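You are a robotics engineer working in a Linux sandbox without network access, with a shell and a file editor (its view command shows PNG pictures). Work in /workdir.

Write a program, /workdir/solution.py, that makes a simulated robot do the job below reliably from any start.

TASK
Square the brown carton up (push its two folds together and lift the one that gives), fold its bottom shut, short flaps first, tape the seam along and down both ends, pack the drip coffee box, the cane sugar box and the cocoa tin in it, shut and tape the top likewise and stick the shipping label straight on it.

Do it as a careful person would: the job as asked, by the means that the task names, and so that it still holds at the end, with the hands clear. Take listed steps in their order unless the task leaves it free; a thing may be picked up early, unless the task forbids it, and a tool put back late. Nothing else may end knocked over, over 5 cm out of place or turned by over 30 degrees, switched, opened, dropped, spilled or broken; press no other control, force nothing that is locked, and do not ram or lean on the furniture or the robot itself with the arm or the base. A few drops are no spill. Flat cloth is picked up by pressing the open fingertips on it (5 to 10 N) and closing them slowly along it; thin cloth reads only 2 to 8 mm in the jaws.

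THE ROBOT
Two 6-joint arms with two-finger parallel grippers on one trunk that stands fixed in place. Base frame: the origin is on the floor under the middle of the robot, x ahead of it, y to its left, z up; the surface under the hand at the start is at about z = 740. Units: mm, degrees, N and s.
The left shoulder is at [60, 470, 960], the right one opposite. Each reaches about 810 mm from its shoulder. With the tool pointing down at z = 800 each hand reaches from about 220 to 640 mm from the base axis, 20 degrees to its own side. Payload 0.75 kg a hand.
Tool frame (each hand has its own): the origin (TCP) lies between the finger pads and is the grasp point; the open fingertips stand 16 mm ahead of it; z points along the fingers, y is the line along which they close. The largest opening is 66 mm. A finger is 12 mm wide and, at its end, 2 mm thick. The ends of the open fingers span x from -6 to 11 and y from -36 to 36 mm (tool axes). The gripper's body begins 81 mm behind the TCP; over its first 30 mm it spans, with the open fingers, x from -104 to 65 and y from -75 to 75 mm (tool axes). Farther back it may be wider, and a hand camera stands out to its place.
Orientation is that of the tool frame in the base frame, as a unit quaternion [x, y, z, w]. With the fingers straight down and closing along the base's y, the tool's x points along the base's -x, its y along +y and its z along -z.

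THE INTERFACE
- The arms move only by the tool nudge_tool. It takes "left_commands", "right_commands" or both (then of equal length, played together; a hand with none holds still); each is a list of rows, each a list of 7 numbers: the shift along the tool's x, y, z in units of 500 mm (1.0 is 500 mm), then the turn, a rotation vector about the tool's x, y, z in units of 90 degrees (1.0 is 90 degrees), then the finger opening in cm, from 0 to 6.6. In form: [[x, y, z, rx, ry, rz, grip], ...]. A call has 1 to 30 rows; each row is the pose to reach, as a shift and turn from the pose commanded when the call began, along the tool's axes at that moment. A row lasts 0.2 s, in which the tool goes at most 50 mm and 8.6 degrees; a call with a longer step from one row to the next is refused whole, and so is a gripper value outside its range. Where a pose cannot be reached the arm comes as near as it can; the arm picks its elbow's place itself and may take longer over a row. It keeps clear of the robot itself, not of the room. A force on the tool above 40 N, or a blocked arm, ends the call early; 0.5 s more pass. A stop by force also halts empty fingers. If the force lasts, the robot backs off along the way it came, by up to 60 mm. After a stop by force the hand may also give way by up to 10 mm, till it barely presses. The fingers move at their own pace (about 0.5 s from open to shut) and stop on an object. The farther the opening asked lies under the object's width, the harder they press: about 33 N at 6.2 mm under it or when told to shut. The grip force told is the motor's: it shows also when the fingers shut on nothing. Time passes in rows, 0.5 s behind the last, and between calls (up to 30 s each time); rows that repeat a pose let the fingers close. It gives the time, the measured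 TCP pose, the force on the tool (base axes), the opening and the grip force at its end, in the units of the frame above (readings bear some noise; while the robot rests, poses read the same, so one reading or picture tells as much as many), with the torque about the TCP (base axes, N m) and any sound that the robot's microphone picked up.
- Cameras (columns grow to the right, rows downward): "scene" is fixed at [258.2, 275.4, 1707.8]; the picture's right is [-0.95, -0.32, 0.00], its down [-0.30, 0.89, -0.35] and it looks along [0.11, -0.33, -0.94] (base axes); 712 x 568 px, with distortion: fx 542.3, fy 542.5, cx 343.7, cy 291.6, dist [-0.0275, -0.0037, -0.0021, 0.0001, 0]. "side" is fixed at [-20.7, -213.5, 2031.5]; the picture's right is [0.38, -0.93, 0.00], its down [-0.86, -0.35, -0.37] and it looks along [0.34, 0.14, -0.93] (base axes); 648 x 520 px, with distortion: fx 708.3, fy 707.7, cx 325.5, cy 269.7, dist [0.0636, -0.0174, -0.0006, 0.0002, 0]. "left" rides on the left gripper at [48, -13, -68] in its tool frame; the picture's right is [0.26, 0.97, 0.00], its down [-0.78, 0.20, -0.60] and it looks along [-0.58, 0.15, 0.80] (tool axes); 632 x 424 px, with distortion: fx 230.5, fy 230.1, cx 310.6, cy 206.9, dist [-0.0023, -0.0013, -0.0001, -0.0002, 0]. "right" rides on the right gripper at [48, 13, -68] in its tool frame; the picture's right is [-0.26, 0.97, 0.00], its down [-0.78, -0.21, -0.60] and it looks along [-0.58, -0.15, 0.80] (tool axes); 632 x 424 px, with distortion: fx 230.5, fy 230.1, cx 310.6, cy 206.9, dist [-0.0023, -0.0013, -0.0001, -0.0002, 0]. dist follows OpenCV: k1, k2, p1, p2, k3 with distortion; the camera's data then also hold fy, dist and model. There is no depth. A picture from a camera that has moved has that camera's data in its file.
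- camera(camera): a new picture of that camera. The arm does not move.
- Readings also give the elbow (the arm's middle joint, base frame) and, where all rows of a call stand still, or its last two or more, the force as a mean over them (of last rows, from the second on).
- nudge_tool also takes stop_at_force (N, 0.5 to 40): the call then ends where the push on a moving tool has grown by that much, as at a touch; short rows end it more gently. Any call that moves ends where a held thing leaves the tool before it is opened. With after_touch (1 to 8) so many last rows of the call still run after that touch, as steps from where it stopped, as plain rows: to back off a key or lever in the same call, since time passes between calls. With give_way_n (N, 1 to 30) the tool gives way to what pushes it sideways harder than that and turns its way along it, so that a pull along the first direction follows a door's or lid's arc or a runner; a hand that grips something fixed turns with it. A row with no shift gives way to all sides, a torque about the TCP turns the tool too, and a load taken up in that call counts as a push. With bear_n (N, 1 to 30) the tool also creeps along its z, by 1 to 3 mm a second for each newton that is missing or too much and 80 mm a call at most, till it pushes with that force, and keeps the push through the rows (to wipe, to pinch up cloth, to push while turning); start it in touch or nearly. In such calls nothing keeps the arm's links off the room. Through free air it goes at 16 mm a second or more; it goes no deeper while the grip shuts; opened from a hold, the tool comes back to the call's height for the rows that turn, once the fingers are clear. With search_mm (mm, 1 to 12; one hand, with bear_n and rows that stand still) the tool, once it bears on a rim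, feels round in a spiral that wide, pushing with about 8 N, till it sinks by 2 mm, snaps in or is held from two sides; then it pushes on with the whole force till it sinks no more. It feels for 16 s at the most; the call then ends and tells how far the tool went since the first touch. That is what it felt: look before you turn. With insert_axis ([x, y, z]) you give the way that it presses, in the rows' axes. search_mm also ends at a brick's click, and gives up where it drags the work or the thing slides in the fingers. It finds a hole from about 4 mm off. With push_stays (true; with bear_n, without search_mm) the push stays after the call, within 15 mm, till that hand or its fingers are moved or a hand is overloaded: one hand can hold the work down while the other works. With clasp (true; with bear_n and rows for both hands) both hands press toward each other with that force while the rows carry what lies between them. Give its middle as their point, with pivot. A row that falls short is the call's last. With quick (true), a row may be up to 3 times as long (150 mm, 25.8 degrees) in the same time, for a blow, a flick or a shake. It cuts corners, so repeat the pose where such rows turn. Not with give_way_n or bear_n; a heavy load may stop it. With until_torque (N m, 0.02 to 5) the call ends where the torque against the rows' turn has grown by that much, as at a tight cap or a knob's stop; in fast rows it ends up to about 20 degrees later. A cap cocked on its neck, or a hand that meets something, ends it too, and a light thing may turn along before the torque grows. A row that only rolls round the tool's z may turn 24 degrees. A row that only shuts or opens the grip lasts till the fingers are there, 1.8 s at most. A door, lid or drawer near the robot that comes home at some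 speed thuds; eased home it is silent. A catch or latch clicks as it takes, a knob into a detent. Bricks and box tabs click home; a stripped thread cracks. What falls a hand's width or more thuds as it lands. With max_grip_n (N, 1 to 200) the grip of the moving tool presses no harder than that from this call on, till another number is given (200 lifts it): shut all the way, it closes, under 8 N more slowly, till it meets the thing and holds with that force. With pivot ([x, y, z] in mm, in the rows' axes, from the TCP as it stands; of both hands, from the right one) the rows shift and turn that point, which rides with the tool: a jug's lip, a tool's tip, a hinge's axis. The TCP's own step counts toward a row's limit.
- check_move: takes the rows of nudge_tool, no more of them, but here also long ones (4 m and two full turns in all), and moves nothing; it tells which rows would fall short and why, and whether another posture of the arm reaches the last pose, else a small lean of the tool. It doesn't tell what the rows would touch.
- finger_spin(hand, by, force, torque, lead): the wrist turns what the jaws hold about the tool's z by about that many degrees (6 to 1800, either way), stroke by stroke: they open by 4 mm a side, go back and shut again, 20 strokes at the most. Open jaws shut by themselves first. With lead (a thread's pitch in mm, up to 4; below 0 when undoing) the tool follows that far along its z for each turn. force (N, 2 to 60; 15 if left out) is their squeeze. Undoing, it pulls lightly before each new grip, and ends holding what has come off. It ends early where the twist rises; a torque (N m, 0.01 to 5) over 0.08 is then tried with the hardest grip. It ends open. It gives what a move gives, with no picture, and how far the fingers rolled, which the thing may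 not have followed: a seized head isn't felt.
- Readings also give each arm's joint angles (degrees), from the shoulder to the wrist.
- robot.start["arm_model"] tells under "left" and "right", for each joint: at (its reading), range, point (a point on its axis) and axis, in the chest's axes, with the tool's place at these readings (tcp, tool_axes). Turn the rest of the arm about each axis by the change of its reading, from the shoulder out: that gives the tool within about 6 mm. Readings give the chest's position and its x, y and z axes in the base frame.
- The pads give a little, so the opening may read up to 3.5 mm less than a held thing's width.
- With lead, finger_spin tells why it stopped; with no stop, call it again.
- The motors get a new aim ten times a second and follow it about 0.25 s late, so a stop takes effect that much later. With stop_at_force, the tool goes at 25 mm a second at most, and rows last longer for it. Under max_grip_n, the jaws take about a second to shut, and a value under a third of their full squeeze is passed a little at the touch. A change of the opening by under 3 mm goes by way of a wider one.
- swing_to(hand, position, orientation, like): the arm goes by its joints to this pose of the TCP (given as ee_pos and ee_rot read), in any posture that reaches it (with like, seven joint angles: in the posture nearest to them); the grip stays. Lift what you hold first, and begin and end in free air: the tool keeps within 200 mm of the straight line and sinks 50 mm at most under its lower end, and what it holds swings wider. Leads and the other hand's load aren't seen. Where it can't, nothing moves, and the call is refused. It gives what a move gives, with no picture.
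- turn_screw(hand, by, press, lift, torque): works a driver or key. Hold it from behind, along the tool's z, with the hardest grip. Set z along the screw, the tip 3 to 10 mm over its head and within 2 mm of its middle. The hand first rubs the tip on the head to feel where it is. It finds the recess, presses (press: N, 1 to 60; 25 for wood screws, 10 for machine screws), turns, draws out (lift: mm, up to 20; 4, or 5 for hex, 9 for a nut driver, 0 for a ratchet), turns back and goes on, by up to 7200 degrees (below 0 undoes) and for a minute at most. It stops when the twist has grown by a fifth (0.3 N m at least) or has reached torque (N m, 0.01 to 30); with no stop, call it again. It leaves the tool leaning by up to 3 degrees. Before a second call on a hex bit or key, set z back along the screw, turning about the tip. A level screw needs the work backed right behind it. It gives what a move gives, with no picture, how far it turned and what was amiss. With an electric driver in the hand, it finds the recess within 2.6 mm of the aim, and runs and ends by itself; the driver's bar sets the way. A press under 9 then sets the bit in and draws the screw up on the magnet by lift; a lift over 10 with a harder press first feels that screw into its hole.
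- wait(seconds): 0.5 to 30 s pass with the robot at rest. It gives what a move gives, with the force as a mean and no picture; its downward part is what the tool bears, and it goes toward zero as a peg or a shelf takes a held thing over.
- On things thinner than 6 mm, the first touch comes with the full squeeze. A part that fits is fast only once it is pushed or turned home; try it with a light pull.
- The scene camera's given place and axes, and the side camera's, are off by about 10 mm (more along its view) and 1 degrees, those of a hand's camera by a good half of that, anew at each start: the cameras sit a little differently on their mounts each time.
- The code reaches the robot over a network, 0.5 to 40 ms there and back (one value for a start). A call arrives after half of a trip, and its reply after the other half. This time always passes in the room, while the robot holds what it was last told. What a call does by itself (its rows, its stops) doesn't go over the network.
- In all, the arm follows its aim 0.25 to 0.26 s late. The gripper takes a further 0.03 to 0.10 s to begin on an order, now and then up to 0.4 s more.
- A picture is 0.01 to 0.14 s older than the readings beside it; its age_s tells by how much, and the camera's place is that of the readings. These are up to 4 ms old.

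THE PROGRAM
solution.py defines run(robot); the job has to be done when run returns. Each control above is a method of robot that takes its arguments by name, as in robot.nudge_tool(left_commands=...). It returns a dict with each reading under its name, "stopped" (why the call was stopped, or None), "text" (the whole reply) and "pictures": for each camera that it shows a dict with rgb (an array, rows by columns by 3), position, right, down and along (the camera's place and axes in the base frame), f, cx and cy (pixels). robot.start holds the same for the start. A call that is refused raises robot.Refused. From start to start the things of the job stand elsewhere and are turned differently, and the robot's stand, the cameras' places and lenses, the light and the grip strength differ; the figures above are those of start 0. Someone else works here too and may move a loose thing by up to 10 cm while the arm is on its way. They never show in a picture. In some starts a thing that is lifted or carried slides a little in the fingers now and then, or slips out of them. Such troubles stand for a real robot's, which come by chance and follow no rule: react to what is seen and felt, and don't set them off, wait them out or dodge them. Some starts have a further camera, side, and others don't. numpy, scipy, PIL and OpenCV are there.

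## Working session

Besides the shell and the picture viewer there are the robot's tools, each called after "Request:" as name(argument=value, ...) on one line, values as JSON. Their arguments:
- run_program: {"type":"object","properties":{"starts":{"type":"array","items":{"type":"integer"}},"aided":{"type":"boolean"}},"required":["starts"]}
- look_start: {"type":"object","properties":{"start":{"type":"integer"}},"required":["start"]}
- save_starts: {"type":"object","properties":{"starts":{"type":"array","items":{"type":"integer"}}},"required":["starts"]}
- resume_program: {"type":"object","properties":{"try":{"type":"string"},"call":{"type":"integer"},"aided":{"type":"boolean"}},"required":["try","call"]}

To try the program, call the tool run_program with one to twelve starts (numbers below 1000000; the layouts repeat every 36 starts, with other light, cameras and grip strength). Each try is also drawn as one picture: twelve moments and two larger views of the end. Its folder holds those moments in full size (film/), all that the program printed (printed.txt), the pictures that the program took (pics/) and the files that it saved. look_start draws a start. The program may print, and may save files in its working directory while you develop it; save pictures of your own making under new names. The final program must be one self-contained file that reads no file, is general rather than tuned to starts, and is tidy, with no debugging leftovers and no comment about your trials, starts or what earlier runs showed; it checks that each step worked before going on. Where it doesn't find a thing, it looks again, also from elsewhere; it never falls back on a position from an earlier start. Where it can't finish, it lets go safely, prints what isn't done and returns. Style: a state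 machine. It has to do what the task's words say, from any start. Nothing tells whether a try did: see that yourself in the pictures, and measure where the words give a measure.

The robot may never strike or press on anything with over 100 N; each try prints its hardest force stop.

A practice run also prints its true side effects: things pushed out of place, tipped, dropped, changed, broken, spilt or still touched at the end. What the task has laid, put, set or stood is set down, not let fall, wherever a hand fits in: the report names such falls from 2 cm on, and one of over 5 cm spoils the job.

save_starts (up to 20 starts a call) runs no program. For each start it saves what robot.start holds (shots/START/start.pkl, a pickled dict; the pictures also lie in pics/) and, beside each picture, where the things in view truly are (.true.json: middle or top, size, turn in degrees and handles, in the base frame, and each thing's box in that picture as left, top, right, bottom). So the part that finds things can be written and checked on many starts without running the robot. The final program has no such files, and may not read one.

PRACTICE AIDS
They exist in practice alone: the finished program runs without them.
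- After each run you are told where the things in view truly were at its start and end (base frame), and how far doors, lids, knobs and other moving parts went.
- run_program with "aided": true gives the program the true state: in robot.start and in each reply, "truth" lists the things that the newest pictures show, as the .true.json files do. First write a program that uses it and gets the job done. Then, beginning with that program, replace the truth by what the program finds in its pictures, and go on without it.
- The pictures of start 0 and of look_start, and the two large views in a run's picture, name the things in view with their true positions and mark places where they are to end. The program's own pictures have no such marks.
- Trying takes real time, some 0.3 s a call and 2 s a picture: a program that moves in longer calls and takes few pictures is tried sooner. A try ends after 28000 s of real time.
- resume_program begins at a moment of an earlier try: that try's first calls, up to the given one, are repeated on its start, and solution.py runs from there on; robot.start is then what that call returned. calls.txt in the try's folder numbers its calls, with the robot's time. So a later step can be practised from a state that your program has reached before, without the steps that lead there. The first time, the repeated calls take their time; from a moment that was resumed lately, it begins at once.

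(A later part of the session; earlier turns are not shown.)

```bash
cat /tmp/bash_jobs.1000/1ad48d391d49/stdout /tmp/bash_jobs.1000/1ad48d391d49/stderr; ls /tmp/bash_jobs.1000/1ad48d391d49/; ps aux | grep python | head; cd /workdir; ls; ls dev tools; wc -l dev/*.py tools/*.py
```

```text
120 [ 433. -302.  749.] [433. -92. 749.] [ 433. -122.    0.] -90.0
5 [ 328. -365.  749.] [ 362. -158.  749.] [ 357.2 -187.5    0. ] -99.3276145106676
l [1.7 3.1 3.7 0.3 0.2 0.7] [1.8 1.4 1.5 0.3 0.4 0.1] 297 0.44
l [-3.9  0.4  3.  -0.  -0.2  0.6] [0.9 2.5 1.4 0.3 0.2 0.3] 270 0.38
l [-2.8 -0.1  2.9  0.3 -0.1  0.7] [1.4 2.6 1.  0.4 0.3 0.1] 152 0.39
l [-4.4  1.5  2.6 -0.  -0.1  0.3] [3.4 4.5 3.2 0.3 0.4 0.5] 261 0.42
l [ 3.2  3.   3.2 -0.1  0.2  0.2] [2.8 1.  1.6 0.2 0.5 0.1] 255 0.44
l [-2.4  0.   4.2  1.   0.2  0.5] [2.8 1.1 1.3 0.2 0.4 0.2] 243 0.42
l [ 0.2  0.5  5.  -0.1  0.6  0.3] [1.  2.1 0.8 0.3 0.2 0.1] 306 0.38
l [-2.9 -0.6  3.3  0.8 -0.   0.7] [3.8 2.2 1.5 0.3 0.5 0.2] 198 0.34
r [-5.7  0.5 11.9  0.7  0.7 -0.8] [2.6 1.  1.8 0.2 0.5 0.1] 206 0.33
r [-2.4  4.7 15.3  1.2 -0.2 -0.9] [1.  3.  2.1 0.4 0.3 0.2] 232 0.42
r [  2.1 -11.6  10.   -0.   -0.1  -0.9] [1.5 2.9 1.3 0.4 0.3 0.1] 538 0.39
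r [ 3.4 -4.8  9.9  0.5  0.4 -0.9] [3.9 2.9 1.8 0.4 0.5 0.2] 158 0.34
r [-11.6  -0.8   6.4   1.2   0.1  -0.6] [1.3 1.6 2.3 0.3 0.3 0.2] 257 0.36
r [ -2.8 -20.9   3.9   1.4   1.1  -0.5] [3.1 1.2 2.6 0.2 0.5 0.2] 256 0.37
r [-12.7   6.6   6.6   0.8  -0.9  -1.1] [1.6 4.7 1.5 0.5 0.3 0.3] 267 0.35
22 [ 488. -360.  749.] [ 493. -150.  749.] [ 492.3 -180.     0. ] -91.36392753160293
pid
stderr
stdout
waiter
agent     7897  0.0  0.0   4320  2644 ?        S    22:14   0:00 grep python
dev
pics
runs
shots
solution.py
src
start0
tools
view
dev:
e1.py
e10.py
e11.py
e12.py
e13.py
e14.py
e15.py
e16.py
e17.py
e18.py
e19.py
e2.py
e20.py
e21.py
e22.py
e3.py
e4.py
e5.py
e6.py
e7.py
e8.py
e9.py
lib0.py
lib1.py
plan.py
s1.py
s2.py
s3.py
s4.py
s5.py
s6.py
s7.py
t.py

tools:
cal1.py
cal2.py
cam.py
col.py
crop.py
dry.py
ends.py
jf.py
jf2.py
jf3.py
last.sh
layout.py
mk.sh
montage.py
out.sh
vis0.py
   23 dev/e1.py
   10 dev/e10.py
    7 dev/e11.py
   15 dev/e12.py
   15 dev/e13.py
   21 dev/e14.py
    7 dev/e15.py
   12 dev/e16.py
   14 dev/e17.py
   15 dev/e18.py
   11 dev/e19.py
   31 dev/e2.py
   11 dev/e20.py
   13 dev/e21.py
   19 dev/e22.py
   63 dev/e3.py
  109 dev/e4.py
   85 dev/e5.py
   15 dev/e6.py
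   53 dev/e7.py
   13 dev/e8.py
   14 dev/e9.py
  135 dev/lib0.py
  180 dev/lib1.py
   54 dev/plan.py
   44 dev/s1.py
   57 dev/s2.py
   42 dev/s3.py
   51 dev/s4.py
  124 dev/s5.py
   55 dev/s6.py
   15 dev/s7.py
    2 dev/t.py
   29 tools/cal1.py
   25 tools/cal2.py
   35 tools/cam.py
   25 tools/col.py
    9 tools/crop.py
   21 tools/dry.py
    8 tools/ends.py
   19 tools/jf.py
   38 tools/jf2.py
   22 tools/jf3.py
   26 tools/layout.py
   16 tools/montage.py
   30 tools/vis0.py
 1638 total
```

```bash
cd /workdir; cat tools/vis0.py; cat tools/cal1.py; cat tools/cal2.py
```

```text
import re, math, pickle, json, os, glob, sys
import numpy as np, cv2
from scipy.spatial.transform import Rotation as Rot
from scipy.optimize import least_squares
from PIL import Image
G={}; exec(open('/workdir/dev/lib1.py').read(),G); globals().update({k:v for k,v in G.items() if k!='print'})
def loadpic(f):
    d=json.load(open(f.replace('.png','.json'))); d['rgb']=np.array(Image.open(f).convert('RGB')); return d
class Pic:
    def __init__(s,d):
        u,_,vt=np.linalg.svd(np.column_stack([d['right'],d['down'],d['along']])); s.p=V(*d['position']); s.R=u@vt; s.rgb=d['rgb']; s.f=d['f']
        s.K=np.array([[d['f'],0,d['cx']],[0,d.get('fy',d['f']),d['cy']],[0,0,1.]]); s.dist=V(*d.get('dist',[0]*5))
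        s.im=im=cv2.GaussianBlur(s.rgb.astype('f4'),(0,0),.7)+4; L=np.log(im); A=np.dstack([L[...,0]-L[...,1],L[...,2]-L[...,1]]); s.val=im.max(2)
        ok=(s.val>80)&(s.val<250)&(np.linalg.norm(A-(-.04,.01),axis=2)<.2); s.A=A-np.median(A[ok],0); s.white=np.median(s.val[ok])
    def brown(s):
        a,b=s.A[...,0],s.A[...,1]; return (a>.1)&(b<-.17)&(a>-b*.45)&(a<-b*1.2)&(s.val>30)
    def outline(s,mask,n=350):
        m=cv2.morphologyEx(mask.astype('u1'),cv2.MORPH_CLOSE,np.ones((3,3),'u1'))
        C=[c[:,0] for c in cv2.findContours(m,cv2.RETR_EXTERNAL,cv2.CHAIN_APPROX_NONE)[0] if cv2.contourArea(c)>600]
        P=np.vstack(C).astype('f4'); T=np.vstack([np.roll(c,3,0)-np.roll(c,-3,0) for c in C]); N=T[:,::-1]*(1,-1)/np.maximum(np.linalg.norm(T,axis=1),1e-3)[:,None]
        h,w=m.shape; k=np.flatnonzero((P.min(1)>3)&(P[:,0]<w-4)&(P[:,1]<h-4)); k=k[::max(1,len(k)//n)]; P,N=P[k],N[k]
        t=np.arange(-3,4.1,.5); Q=(P[:,None]+N[:,None]*t[:,None]).astype('f4'); c=cv2.remap(s.im,Q[...,0],Q[...,1],cv2.INTER_LINEAR,borderMode=cv2.BORDER_REPLICATE)
        d=c[:,-1]-c[:,0]; x=np.clip(((c[:,-1:]-c)*d[:,None]).sum(2)/np.maximum((d*d).sum(1),1)[:,None],0,1)
        P=P+N*(t[0]-.25+.5*x.sum(1))[:,None]; out=c[:,-1]; free=(out.max(1)>.55*s.white)&(out.min(1)>.68*out.max(1))
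        return cv2.undistortPoints(P.reshape(-1,1,2).astype(float),s.K,s.dist).reshape(-1,2)*s.f,free,P
def hull_dist(pts,Q):
    H=Q[cv2.convexHull(Q.astype('f4'),returnPoints=False)[:,0]]; E=np.roll(H,-1,0)-H; N=E[:,::-1]*(1,-1)/np.maximum(np.linalg.norm(E,axis=1),1e-6)[:,None]
    return (pts@N.T-(H*N).sum(1)).max(1)
def block(x,y,z): return np.array([[i,j,k] for i in x for j in y for k in z],float)
FLAT=np.array([block((-181,181),(-50,50),(740.5,750)),block((-177,-33),(-123,123),(745,750)),block((-27,177),(-126.5,126.5),(748,752)),block((-177,27),(-126.5,126.5),(740,744)),block((33,177),(-123,123),(742,746))])
exec(open('/workdir/tools/vis0.py').read())
out={}
for st in(120,5,22):
    d=f'runs/050_start{st}'; L=pickle.load(open(d+'/log.pkl','rb')); T={}
    for k,a,r in L:
        t=r.get('truth') or []; T.update({x['name']:x for x in (t['things'] if isinstance(t,dict) else t)})
    p=V(*T['brown carton back wall']['pivot']); q=V(*T['brown carton left wall']['pivot']); u=unit((p-q)*V(1,1,0)); c=((p+q)/2-75*u)*V(1,1,0); yaw=math.degrees(math.atan2(u[1],u[0]))
    print(st,p,q,c,yaw)
    M=FLAT@rot(Z,yaw).T+c
    cams=[int(l.split()[0]) for l in open(d+'/calls.txt') if 'camera' in l][2:]; fs=sorted(f for f in glob.glob(d+'/pics/*.png') if ('left' in f or 'right' in f) and '/000' not in f); R={k:r for k,a,r in L}; obs=[]; ims=[]
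    for n,f in zip(cams,fs):
        h='left' if 'left' in f else 'right'; r=R[n-1]; pc=Pic(loadpic(f))
        try: pts,free,px=pc.outline(pc.brown())
        except ValueError: continue
        def res(x):
            Q=(M-pc.p-x[:3])@(turn(x[3:])@pc.R); e=np.min([hull_dist(pts,k) for k in Q[...,:2]/np.maximum(Q[...,2:],20)*pc.f],0); return np.where(free|(e>-1.5),e,-1.5)
        x=np.zeros(6)
        for sc in(20,8,3,1):
            s=least_squares(lambda x:np.r_[(lambda e:np.sign(e)*np.sqrt(np.log1p((e/sc)**2)))(res(x))*.5,x/V(12,12,12,5,5,5)],x); x=s.x
        e=res(x); good=(abs(e)<1.4); J=s.jac; C=np.linalg.inv(J.T@J)
        tp,tR=V(*r[h+'_ee_pos']),Rot.from_quat(r[h+'_ee_rot']).as_matrix()
        obs.append(dict(h=h,q=np.delete(V(*r[h+'_joint angles']),2),tp=tp,tR=tR,p=pc.p,R=pc.R,x=x,C=C,pts=pts[good],f=pc.f,M=M,c=c,yaw=yaw,file=f,dir=[a for k,a,r in L if k==n][0][h]['dir']))
        if st==5 and len(obs)%2: print(h[0],x,np.sqrt(np.diag(C)),good.sum(),'%.2f'%e[good].std())
        im=pc.rgb[:,:,::-1].copy()
        for a,g,fr in zip(px,good,free): cv2.circle(im,tuple(a.round().astype(int)),1,(0,255,0) if g else (0,0,255) if fr else (255,0,0),-1)
        ims.append(im[:260])
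    out[st]=obs
    if st==22: cv2.imwrite('view/m.png',np.vstack([np.hstack(ims[i:i+2]) for i in(0,2,16)]))
pickle.dump(out,open('view/cal.pkl','wb'))
exec(open('/workdir/tools/vis0.py').read())
O=pickle.load(open('view/cal.pkl','rb')); O={s:[o for o in v if len(o['pts'])>110 and abs(o['x'][:3]).max()<45] for s,v in O.items()}
for v in O.values():
    for o in v: o['W']=np.linalg.cholesky(np.linalg.inv(o['C']+np.diag(V(1,1,1,.15,.15,.15)**2))).T; o['sag']=joint_model(o['h'],o['q'])[0]
def fit(use):
    def res(x,detail=False):
        r=[]; k=12; g=x[:12]
        for s,v in O.items():
            c=x[k:k+3]; k+=3; r+=list(c/V(.6,.6,.3))
            for h in SH:
                a=x[k:k+21]; k+=21; r+=list(a/np.r_[[3]*6,6,6,6,.7,.7,.7,[use.get('base',1e-3)]*3,[use.get('tilt',1e-3)]*3,[use.get('gain',1e-4)]*3])
                for o in v:
                    if o['h']!=h: continue
                    q=o['q']; sg=o['sag']; dq=a[:6]+g[:6]*sg*use.get('sag',0)+g[6:]*(np.tanh(sg/.03) if use.get('play')==1 else o['dir'])*bool(use.get('play')); dq[1:3]+=a[18:20]*sg[1:3]; dq[4]+=a[20]*sg[4]
                    p0,R0_=fk(h,q); p,R=fk(h,q+dq); B=turn(a[15:18]); p=SH[h]+B@(p-SH[h])+a[12:15]; R=B@R
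                    cp=p+R@(R0_.T@(o['p']-p0)+a[6:9]); cR=R@turn(a[9:12])@R0_.T@o['R']
                    Cz=rot(Z,-c[2]); cp=o['c']+Cz@(cp-o['c']-V(c[0],c[1],0)); cR=Cz@cR
                    e=np.r_[cp-o['p']-o['x'][:3],rvec(cR@(turn(o['x'][3:])@o['R']).T)]; o['e']=e; o['chi']=np.linalg.norm(o['W']@e); r+=list(o['W']@e)
        return np.r_[r,g/10]
    s=least_squares(res,np.zeros(12+45*len(O)),loss='soft_l1',f_scale=2,max_nfev=12); res(s.x); E=np.array([o['e'] for v in O.values() for o in v])
    np.set_printoptions(precision=2); print(use,'cost %.0f'%s.cost,'n',len(E),'med|e|',np.median(abs(E),0),'chi',np.percentile([o['chi'] for v in O.values() for o in v],[50,90]),'g',s.x[:12]); return s.x
for use in eval(sys.argv[1]): x=fit(use)
np.set_printoptions(precision=1)
for i in range(len(O)):
    for j in(0,1): print(x[12+45*i+3+21*j:][:21])
```

```bash
kill -- -$(cat /tmp/bash_jobs.1000/1ad48d391d49/pid); cd /workdir; cat dev/lib1.py
```

```text
import re, math, pickle, json, os, builtins
import numpy as np
import cv2
from scipy.spatial.transform import Rotation as Rot
from scipy.optimize import least_squares
np.set_printoptions(precision=1, suppress=True, linewidth=170)
_out=open('out.txt','a',buffering=1) if 'runs' in os.getcwd() else None
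def print(*a,**k): builtins.print(*a,file=_out,**k)
DRY=False
def V(*a): return np.array(a, float)
def unit(v): v=np.asarray(v,float); return v/np.linalg.norm(v)
def rot(axis, deg): return Rot.from_rotvec(unit(axis)*math.radians(deg)).as_matrix()
X,Y,Z=np.eye(3)
def rvec(R): return np.degrees(Rot.from_matrix(R).as_rotvec())
def turn(v): return Rot.from_rotvec(np.radians(v)).as_matrix()
def slerp(A,B,t): return A@turn(rvec(A.T@B)*t)
def cs(a): return math.cos(math.radians(a)),math.sin(math.radians(a))
SH={'left':V(60,470,960),'right':V(60,-470,960)}
SG={'left':-1,'right':1}
LU=math.hypot(300,60); AU=math.degrees(math.atan2(60,300)); LF=300.; LT=199.8
R0=np.column_stack([-Z,Y,X])
LO=V(-175,-104,2,-175,-105,-175); HI=V(175,70,178,175,126,175)
def pitched(head,down,roll=0): return rot(Z,head)@rot(Y,down)@rot(X,roll)@R0
def chain(h,q):
    s=SG[h]; A=rot(Z,s*q[0]); ay=A@Y
    A=A@rot(Y,q[1]); e=SH[h]+A@V(60,0,300)
    A=A@rot(Y,q[2]-90); f=A@X; w=e+LF*f
    A=A@rot(X,s*q[3]); by=A@Y; A=A@rot(Y,q[4])@rot(X,s*q[5])
    return w+LT*A@X, A@R0, np.array([s*Z,ay,ay,s*f,by,s*A@X]), np.array([SH[h],SH[h],e,w,w,w])
def fk(h,q): return chain(h,q)[:2]
def iks(h,p,R):
    s=SG[h]; w=p-LT*R[:,2]-SH[h]
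    q0=math.degrees(math.atan2(w[1],w[0])); r=math.hypot(w[0],w[1]); d=np.linalg.norm(w)
    if d>LU+LF-1 or d<60: return []
    a=math.degrees(math.acos((LU**2+d*d-LF**2)/(2*LU*d))); b=math.degrees(math.acos((LU**2+LF**2-d*d)/(2*LU*LF)))
    q1=90-math.degrees(math.atan2(w[2],r))-a-AU; q2=180-b+AU
    e=Rot.from_matrix((rot(Z,q0)@rot(Y,q1+q2-90)).T@R@R0.T).as_euler('XYX',degrees=True)
    return [V(s*q0,q1,q2,s*k[0],k[1],s*k[2]) for k in (e,V((e[0]+360)%360-180,-e[1],(e[2]+360)%360-180))]
def ik(h,p,R,near):
    c=[near+(q-near+180)%360-180 for q in iks(h,p,R)]
    if not c: raise RuntimeError(f'unreachable {h} {p}')
    return min(c,key=lambda q:np.abs(q-near).sum())
SAG=np.array([[0,0,0,0],[.19,.64,.16,.43],[0,.57,.05,.38],[0,0,.92,0],[0,0,.55,-.16],[0,0,0,0]])/300
FRIC=V(.34,.13,.36,.22,.18,.42); FRIC_LOAD=V(0,.51,.36,0,0,0); GIVE=V(.76,.32,.29,.92,.51,2.)/1000
def joint_model(h,q):
    p,R,ax,pt=chain(h,q); mass=np.array([pt[2],pt[3],p,p+100*R[:,0]])
    F=np.einsum('jk,jmk->jm',ax,np.cross(mass[None]-pt[:,None],-Z)); F[:,3]-=F[:,2]
    sag=(F*SAG).sum(1)
    return sag,FRIC+FRIC_LOAD*abs(sag),p,R,ax,pt
class Arm:
    def __init__(s,h,r):
        s.h=h; s.q=np.delete(V(*r[h+'_joint angles']),2); s.dir=np.zeros(6); s.g=66.; s.F=np.zeros(3); s.tip=V(0,0,16); s.load=None
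        s.p,s.R=fk(h,s.q); s.cmd=(s.p,s.R)
    def command(s,q,F):
        sag,fr,p,R,ax,pt=joint_model(s.h,q)
        tau=(ax*np.cross(p+R@s.tip-pt,F)).sum(1)
        if s.load is not None: tau+=(ax*np.cross(p+R@s.load[0]-pt,s.load[1]*Z)).sum(1)
        return q-sag+fr*s.dir+GIVE*tau
    def step(s,p,R,g,F):
        q=ik(s.h,p,R,s.q); s.dir=np.clip(s.dir+(q-s.q)/.08,-1,1); s.q=q; s.p,s.R,s.g,s.F=p,R,g,F
        s.worst=max(getattr(s,'worst',0),np.linalg.norm(p-LT*R[:,2]-SH[s.h]))
        if (q<LO).any() or (q>HI).any(): print('LIMIT',s.h,q)
        return (*fk(s.h,s.command(q,F)),g)
    def line(s,p=None,R=None,g=None,F=None,step=30,deg=6,n=1,frm=None):
        p0,R_,g0,F0=frm or (s.p,s.R,s.g,s.F)
        p=p0 if p is None else np.asarray(p,float); R=R_ if R is None else R; g=g0 if g is None else g; F=F0 if F is None else np.asarray(F,float)
        n=max(n,math.ceil(max(np.linalg.norm(p-p0)/step,np.linalg.norm(rvec(R_.T@R))/deg,np.linalg.norm(F-F0)/4)))
        return [(p0+(p-p0)*k/n,slerp(R_,R,k/n),g,F0+(F-F0)*k/n) for k in range(1,n+1)]
    def by(s,d,**k): return s.line(s.p+np.asarray(d,float),**k)
    def to(s,P,R=None,**k):
        R=s.R if R is None else R
        return s.line(np.asarray(P,float)-R@s.tip,R,**k)
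    @property
    def P(s): return s.p+s.R@s.tip
class Bot:
    def __init__(s,robot,arms=None):
        s.r=robot; s.last=dict(robot.start); s.n=0; s.pics={}; s.log=[]; s.T={}
        s.arm=arms or {h:Arm(h,s.last) for h in SH}; s.L=s.arm['left']; s.R=s.arm['right']; s.note()
    def note(s):
        t=s.last.get('truth') or []
        if isinstance(t,dict): t=t['things']
        s.now={x['name']:x for x in t}; s.T.update(s.now)
    def pose(s,h): return (s.arm[h].p,s.arm[h].R) if DRY else (V(*s.last[h+'_ee_pos']), Rot.from_quat(s.last[h+'_ee_rot']).as_matrix())
    def at(s,h): p,R=s.pose(h); return p+R@s.arm[h].tip
    def err(s,h): return s.at(h)-s.arm[h].P
    def force(s,h): return V(*s.last[h+'_contact_force'])
    def took(s,r):
        s.n+=1; s.last.update(r); s.pics.update(r.get('pictures') or {}); s.note()
        s.log.append((s.n,{h:dict(a.__dict__) for h,a in s.arm.items()},{k:v for k,v in r.items() if k!='pictures'}))
        s.heard=getattr(s,'heard',[])+[w.strip() for l in re.findall('heard: (.*)',r['text']) for w in l.split(',')]
        for l in r['text'].split('\n'):
            if re.search('sound|hear|micro',l): 'rip' in l or 'snap' in l or print('   SOUND',l[:120])
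        return r
    def play(s,left=None,right=None,**kw):
        paths={h:v for h,v in (('left',left),('right',right)) if v}
        n=max(len(v) for v in paths.values()); rows={h:[] for h in paths}; prev={h:s.arm[h].cmd for h in paths}
        for k in range(n):
            nxt={h:s.arm[h].step(*v[min(k,len(v)-1)]) for h,v in paths.items()}
            m=max(math.ceil(max(np.linalg.norm(nxt[h][0]-prev[h][0])/49,np.linalg.norm(rvec(prev[h][1].T@nxt[h][1]))/8.5,.1)) for h in paths)
            for h in paths:
                rows[h]+=[(prev[h][0]+(nxt[h][0]-prev[h][0])*j/m,slerp(prev[h][1],nxt[h][1],j/m),nxt[h][2]) for j in range(1,m+1)]
            prev=nxt
        return s.send(rows,**kw)
    def send(s,rows,tough=False,**kw):
        n=len(next(iter(rows.values()))); per=math.ceil(n/math.ceil(n/30))
        for i in range(0,n,per):
            a={}
            for h,v in rows.items():
                p0,R_=s.arm[h].cmd
                a[h+'_commands']=[list(map(float,np.r_[R_.T@(p-p0)/500, rvec(R_.T@R)/90, g/10])) for p,R,g in v[i:i+per]]
                s.arm[h].cmd=v[i:i+per][-1][:2]
            r=s.took(s.r.nudge_tool(**a,**kw))
            for l in r['text'].split('\n'):
                if 'out of reach' in l:
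                    print('SHORT',s.n,len(rows[l.split()[0]][i:i+per]) if l.split()[0] in rows else 0,l[40:200])
                    if 'body' in l: raise RuntimeError(l)
            if r['stopped']:
                print('STOP',s.n,r['stopped'][:110]); m=re.search(r'row (\d+)',r['stopped']); k=i+(int(m.group(1)) if m else 1)-1
                rest={}
                for h,A in s.arm.items():
                    old=A.cmd; q=np.delete(V(*r[h+'_joint angles']),2); d=A.dir; A.dir=0*d; A.cmd=fk(h,A.command(q,np.zeros(3))); A.dir=d
                    if h not in rows: rest[h]=[(*old,A.g)]
                    elif tough: rest[h]=rows[h][min(k+1,n-1):]
                    else: A.q=q; A.p,A.R=fk(h,q); A.dir=0*d; A.F=np.zeros(3)
                if rest:
                    m=max(map(len,rest.values()))
                    for h,v in rest.items():
                        p0,R_=s.arm[h].cmd; rest[h]=[(p0+(v[0][0]-p0)*t,slerp(R_,v[0][1],t),v[0][2]) for t in(.25,.5,.75)]+v+v[-1:]*(m-len(v))
                    s.send(rest,tough=False,**kw)
                break
        return r
    def go(s,h,P=None,R=None,kw={},**k):
        a=s.arm[h]; return s.play(**{h:a.to(a.P if P is None else P,R,**k)},**kw)
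    def by(s,h,d,kw={},**k): return s.play(**{h:s.arm[h].by(d,**k)},**kw)
    def swing(s,h,P,R,near=None):
        a=s.arm[h]; p=np.asarray(P,float)-R@a.tip
        c=[q for q in iks(h,p,R) if (q>LO+3).all() and (q<HI-3).all()]
        if not c: raise RuntimeError(f'no posture {h} {p} {iks(h,p,R)}')
        q=min(c,key=lambda q:np.abs(q[3:]-(V(0,40,0) if near is None else near)).sum())
        a.dir=np.sign(q-a.q); a.q=q; a.p,a.R,a.F=p,R,np.zeros(3); qc=a.command(q,a.F); a.cmd=fk(h,qc)
        return s.took(s.r.swing_to(hand=h,position=list(map(float,a.cmd[0])),orientation=list(map(float,Rot.from_matrix(a.cmd[1]).as_quat())),like=list(map(float,np.insert(qc,2,0)))))
    def look(s,c): return s.took(s.r.camera(camera=c))['pictures'][c]
    def wait(s,t): return s.took(s.r.wait(seconds=t))
    def show(s,tag='',hs='lr',end='\n'):
        print(f'[{s.n}] {tag}',*[f'{h[0]} {s.at(h)} e{s.err(h)} F{np.round(s.force(h)).astype(int)}' for h in SH if h[0] in hs],end=end)
def cstate(b,tag=''):
    T=b.now; c=T.get('brown carton',{})
    s=' '.join(f"{''.join(w[0] for w in n.split()[2:])}={t['now']:.0f}" for n,t in sorted(T.items()) if 'now' in t and 'carton' in n and (abs(t['now'])>0.6) and 'back wall' not in n)
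    print(f' <{tag}>',np.array(c.get('centre',[]),int),c.get('yaw'),c.get('tilt'),s)
def finish(b):
    if DRY: return
    pickle.dump(b.log,open('log.pkl','wb')); print('calls',b.n,'t',b.last['time'])
def start_no():
    m=re.search(r'start(\d+)',os.getcwd()); return int(m.group(1)) if m else 0
def resume(robot,tryname,n):
    L=pickle.load(open(f'/workdir/runs/{tryname}/log.pkl','rb')); arms={}; T={}
    for k,a,r in L:
        t=r.get('truth') or []
        T.update({x['name']:x for x in (t['things'] if isinstance(t,dict) else t)})
        if k==n:
            for h in SH: arms[h]=Arm.__new__(Arm); arms[h].__dict__.update(a[h])
            break
    b=Bot(robot,arms); b.n=n; b.log=[x for x in L if x[0]<=n]; b.T={**T,**b.T}; return b
def ang(b): return b.T['brown carton left wall']['now']
def geom(b):
    p=V(*b.T['brown carton back wall']['pivot']); q=V(*b.T['brown carton left wall']['pivot'])
    return p, q+unit(q-p)*150
def mv(b,h,P,R,g,near=None):
    b.arm[h].g=g
    if b.pose(h)[0][2]>900: b.swing(h,P,R,near)
    else: b.go(h,P,R)
def low(R,g=0):
    c=[V(x,y,16) for x in(-5,5) for y in(-2-g/2,2+g/2)]; m=min((R@k)[2] for k in c)
    return np.mean([k for k in c if (R@k)[2]<m+.3],0)
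def land(b,hs,P,R,g=0):
    for h,p,r in zip(hs,P,R): b.arm[h].tip=low(r,g); mv(b,h,V(*p,790),r,g)
    b.play(**{h:b.arm[h].to(V(*p,752),step=20,n=4) for h,p in zip(hs,P)})
    b.play(**{h:b.arm[h].to(V(*p,735),step=6) for h,p in zip(hs,P)})
    return {h:b.at(h)[2] for h in hs}
def way(a,P,R,g=None,F=None): return (P-R@a.tip,R,a.g if g is None else g,np.zeros(3) if F is None else np.asarray(F,float))
```

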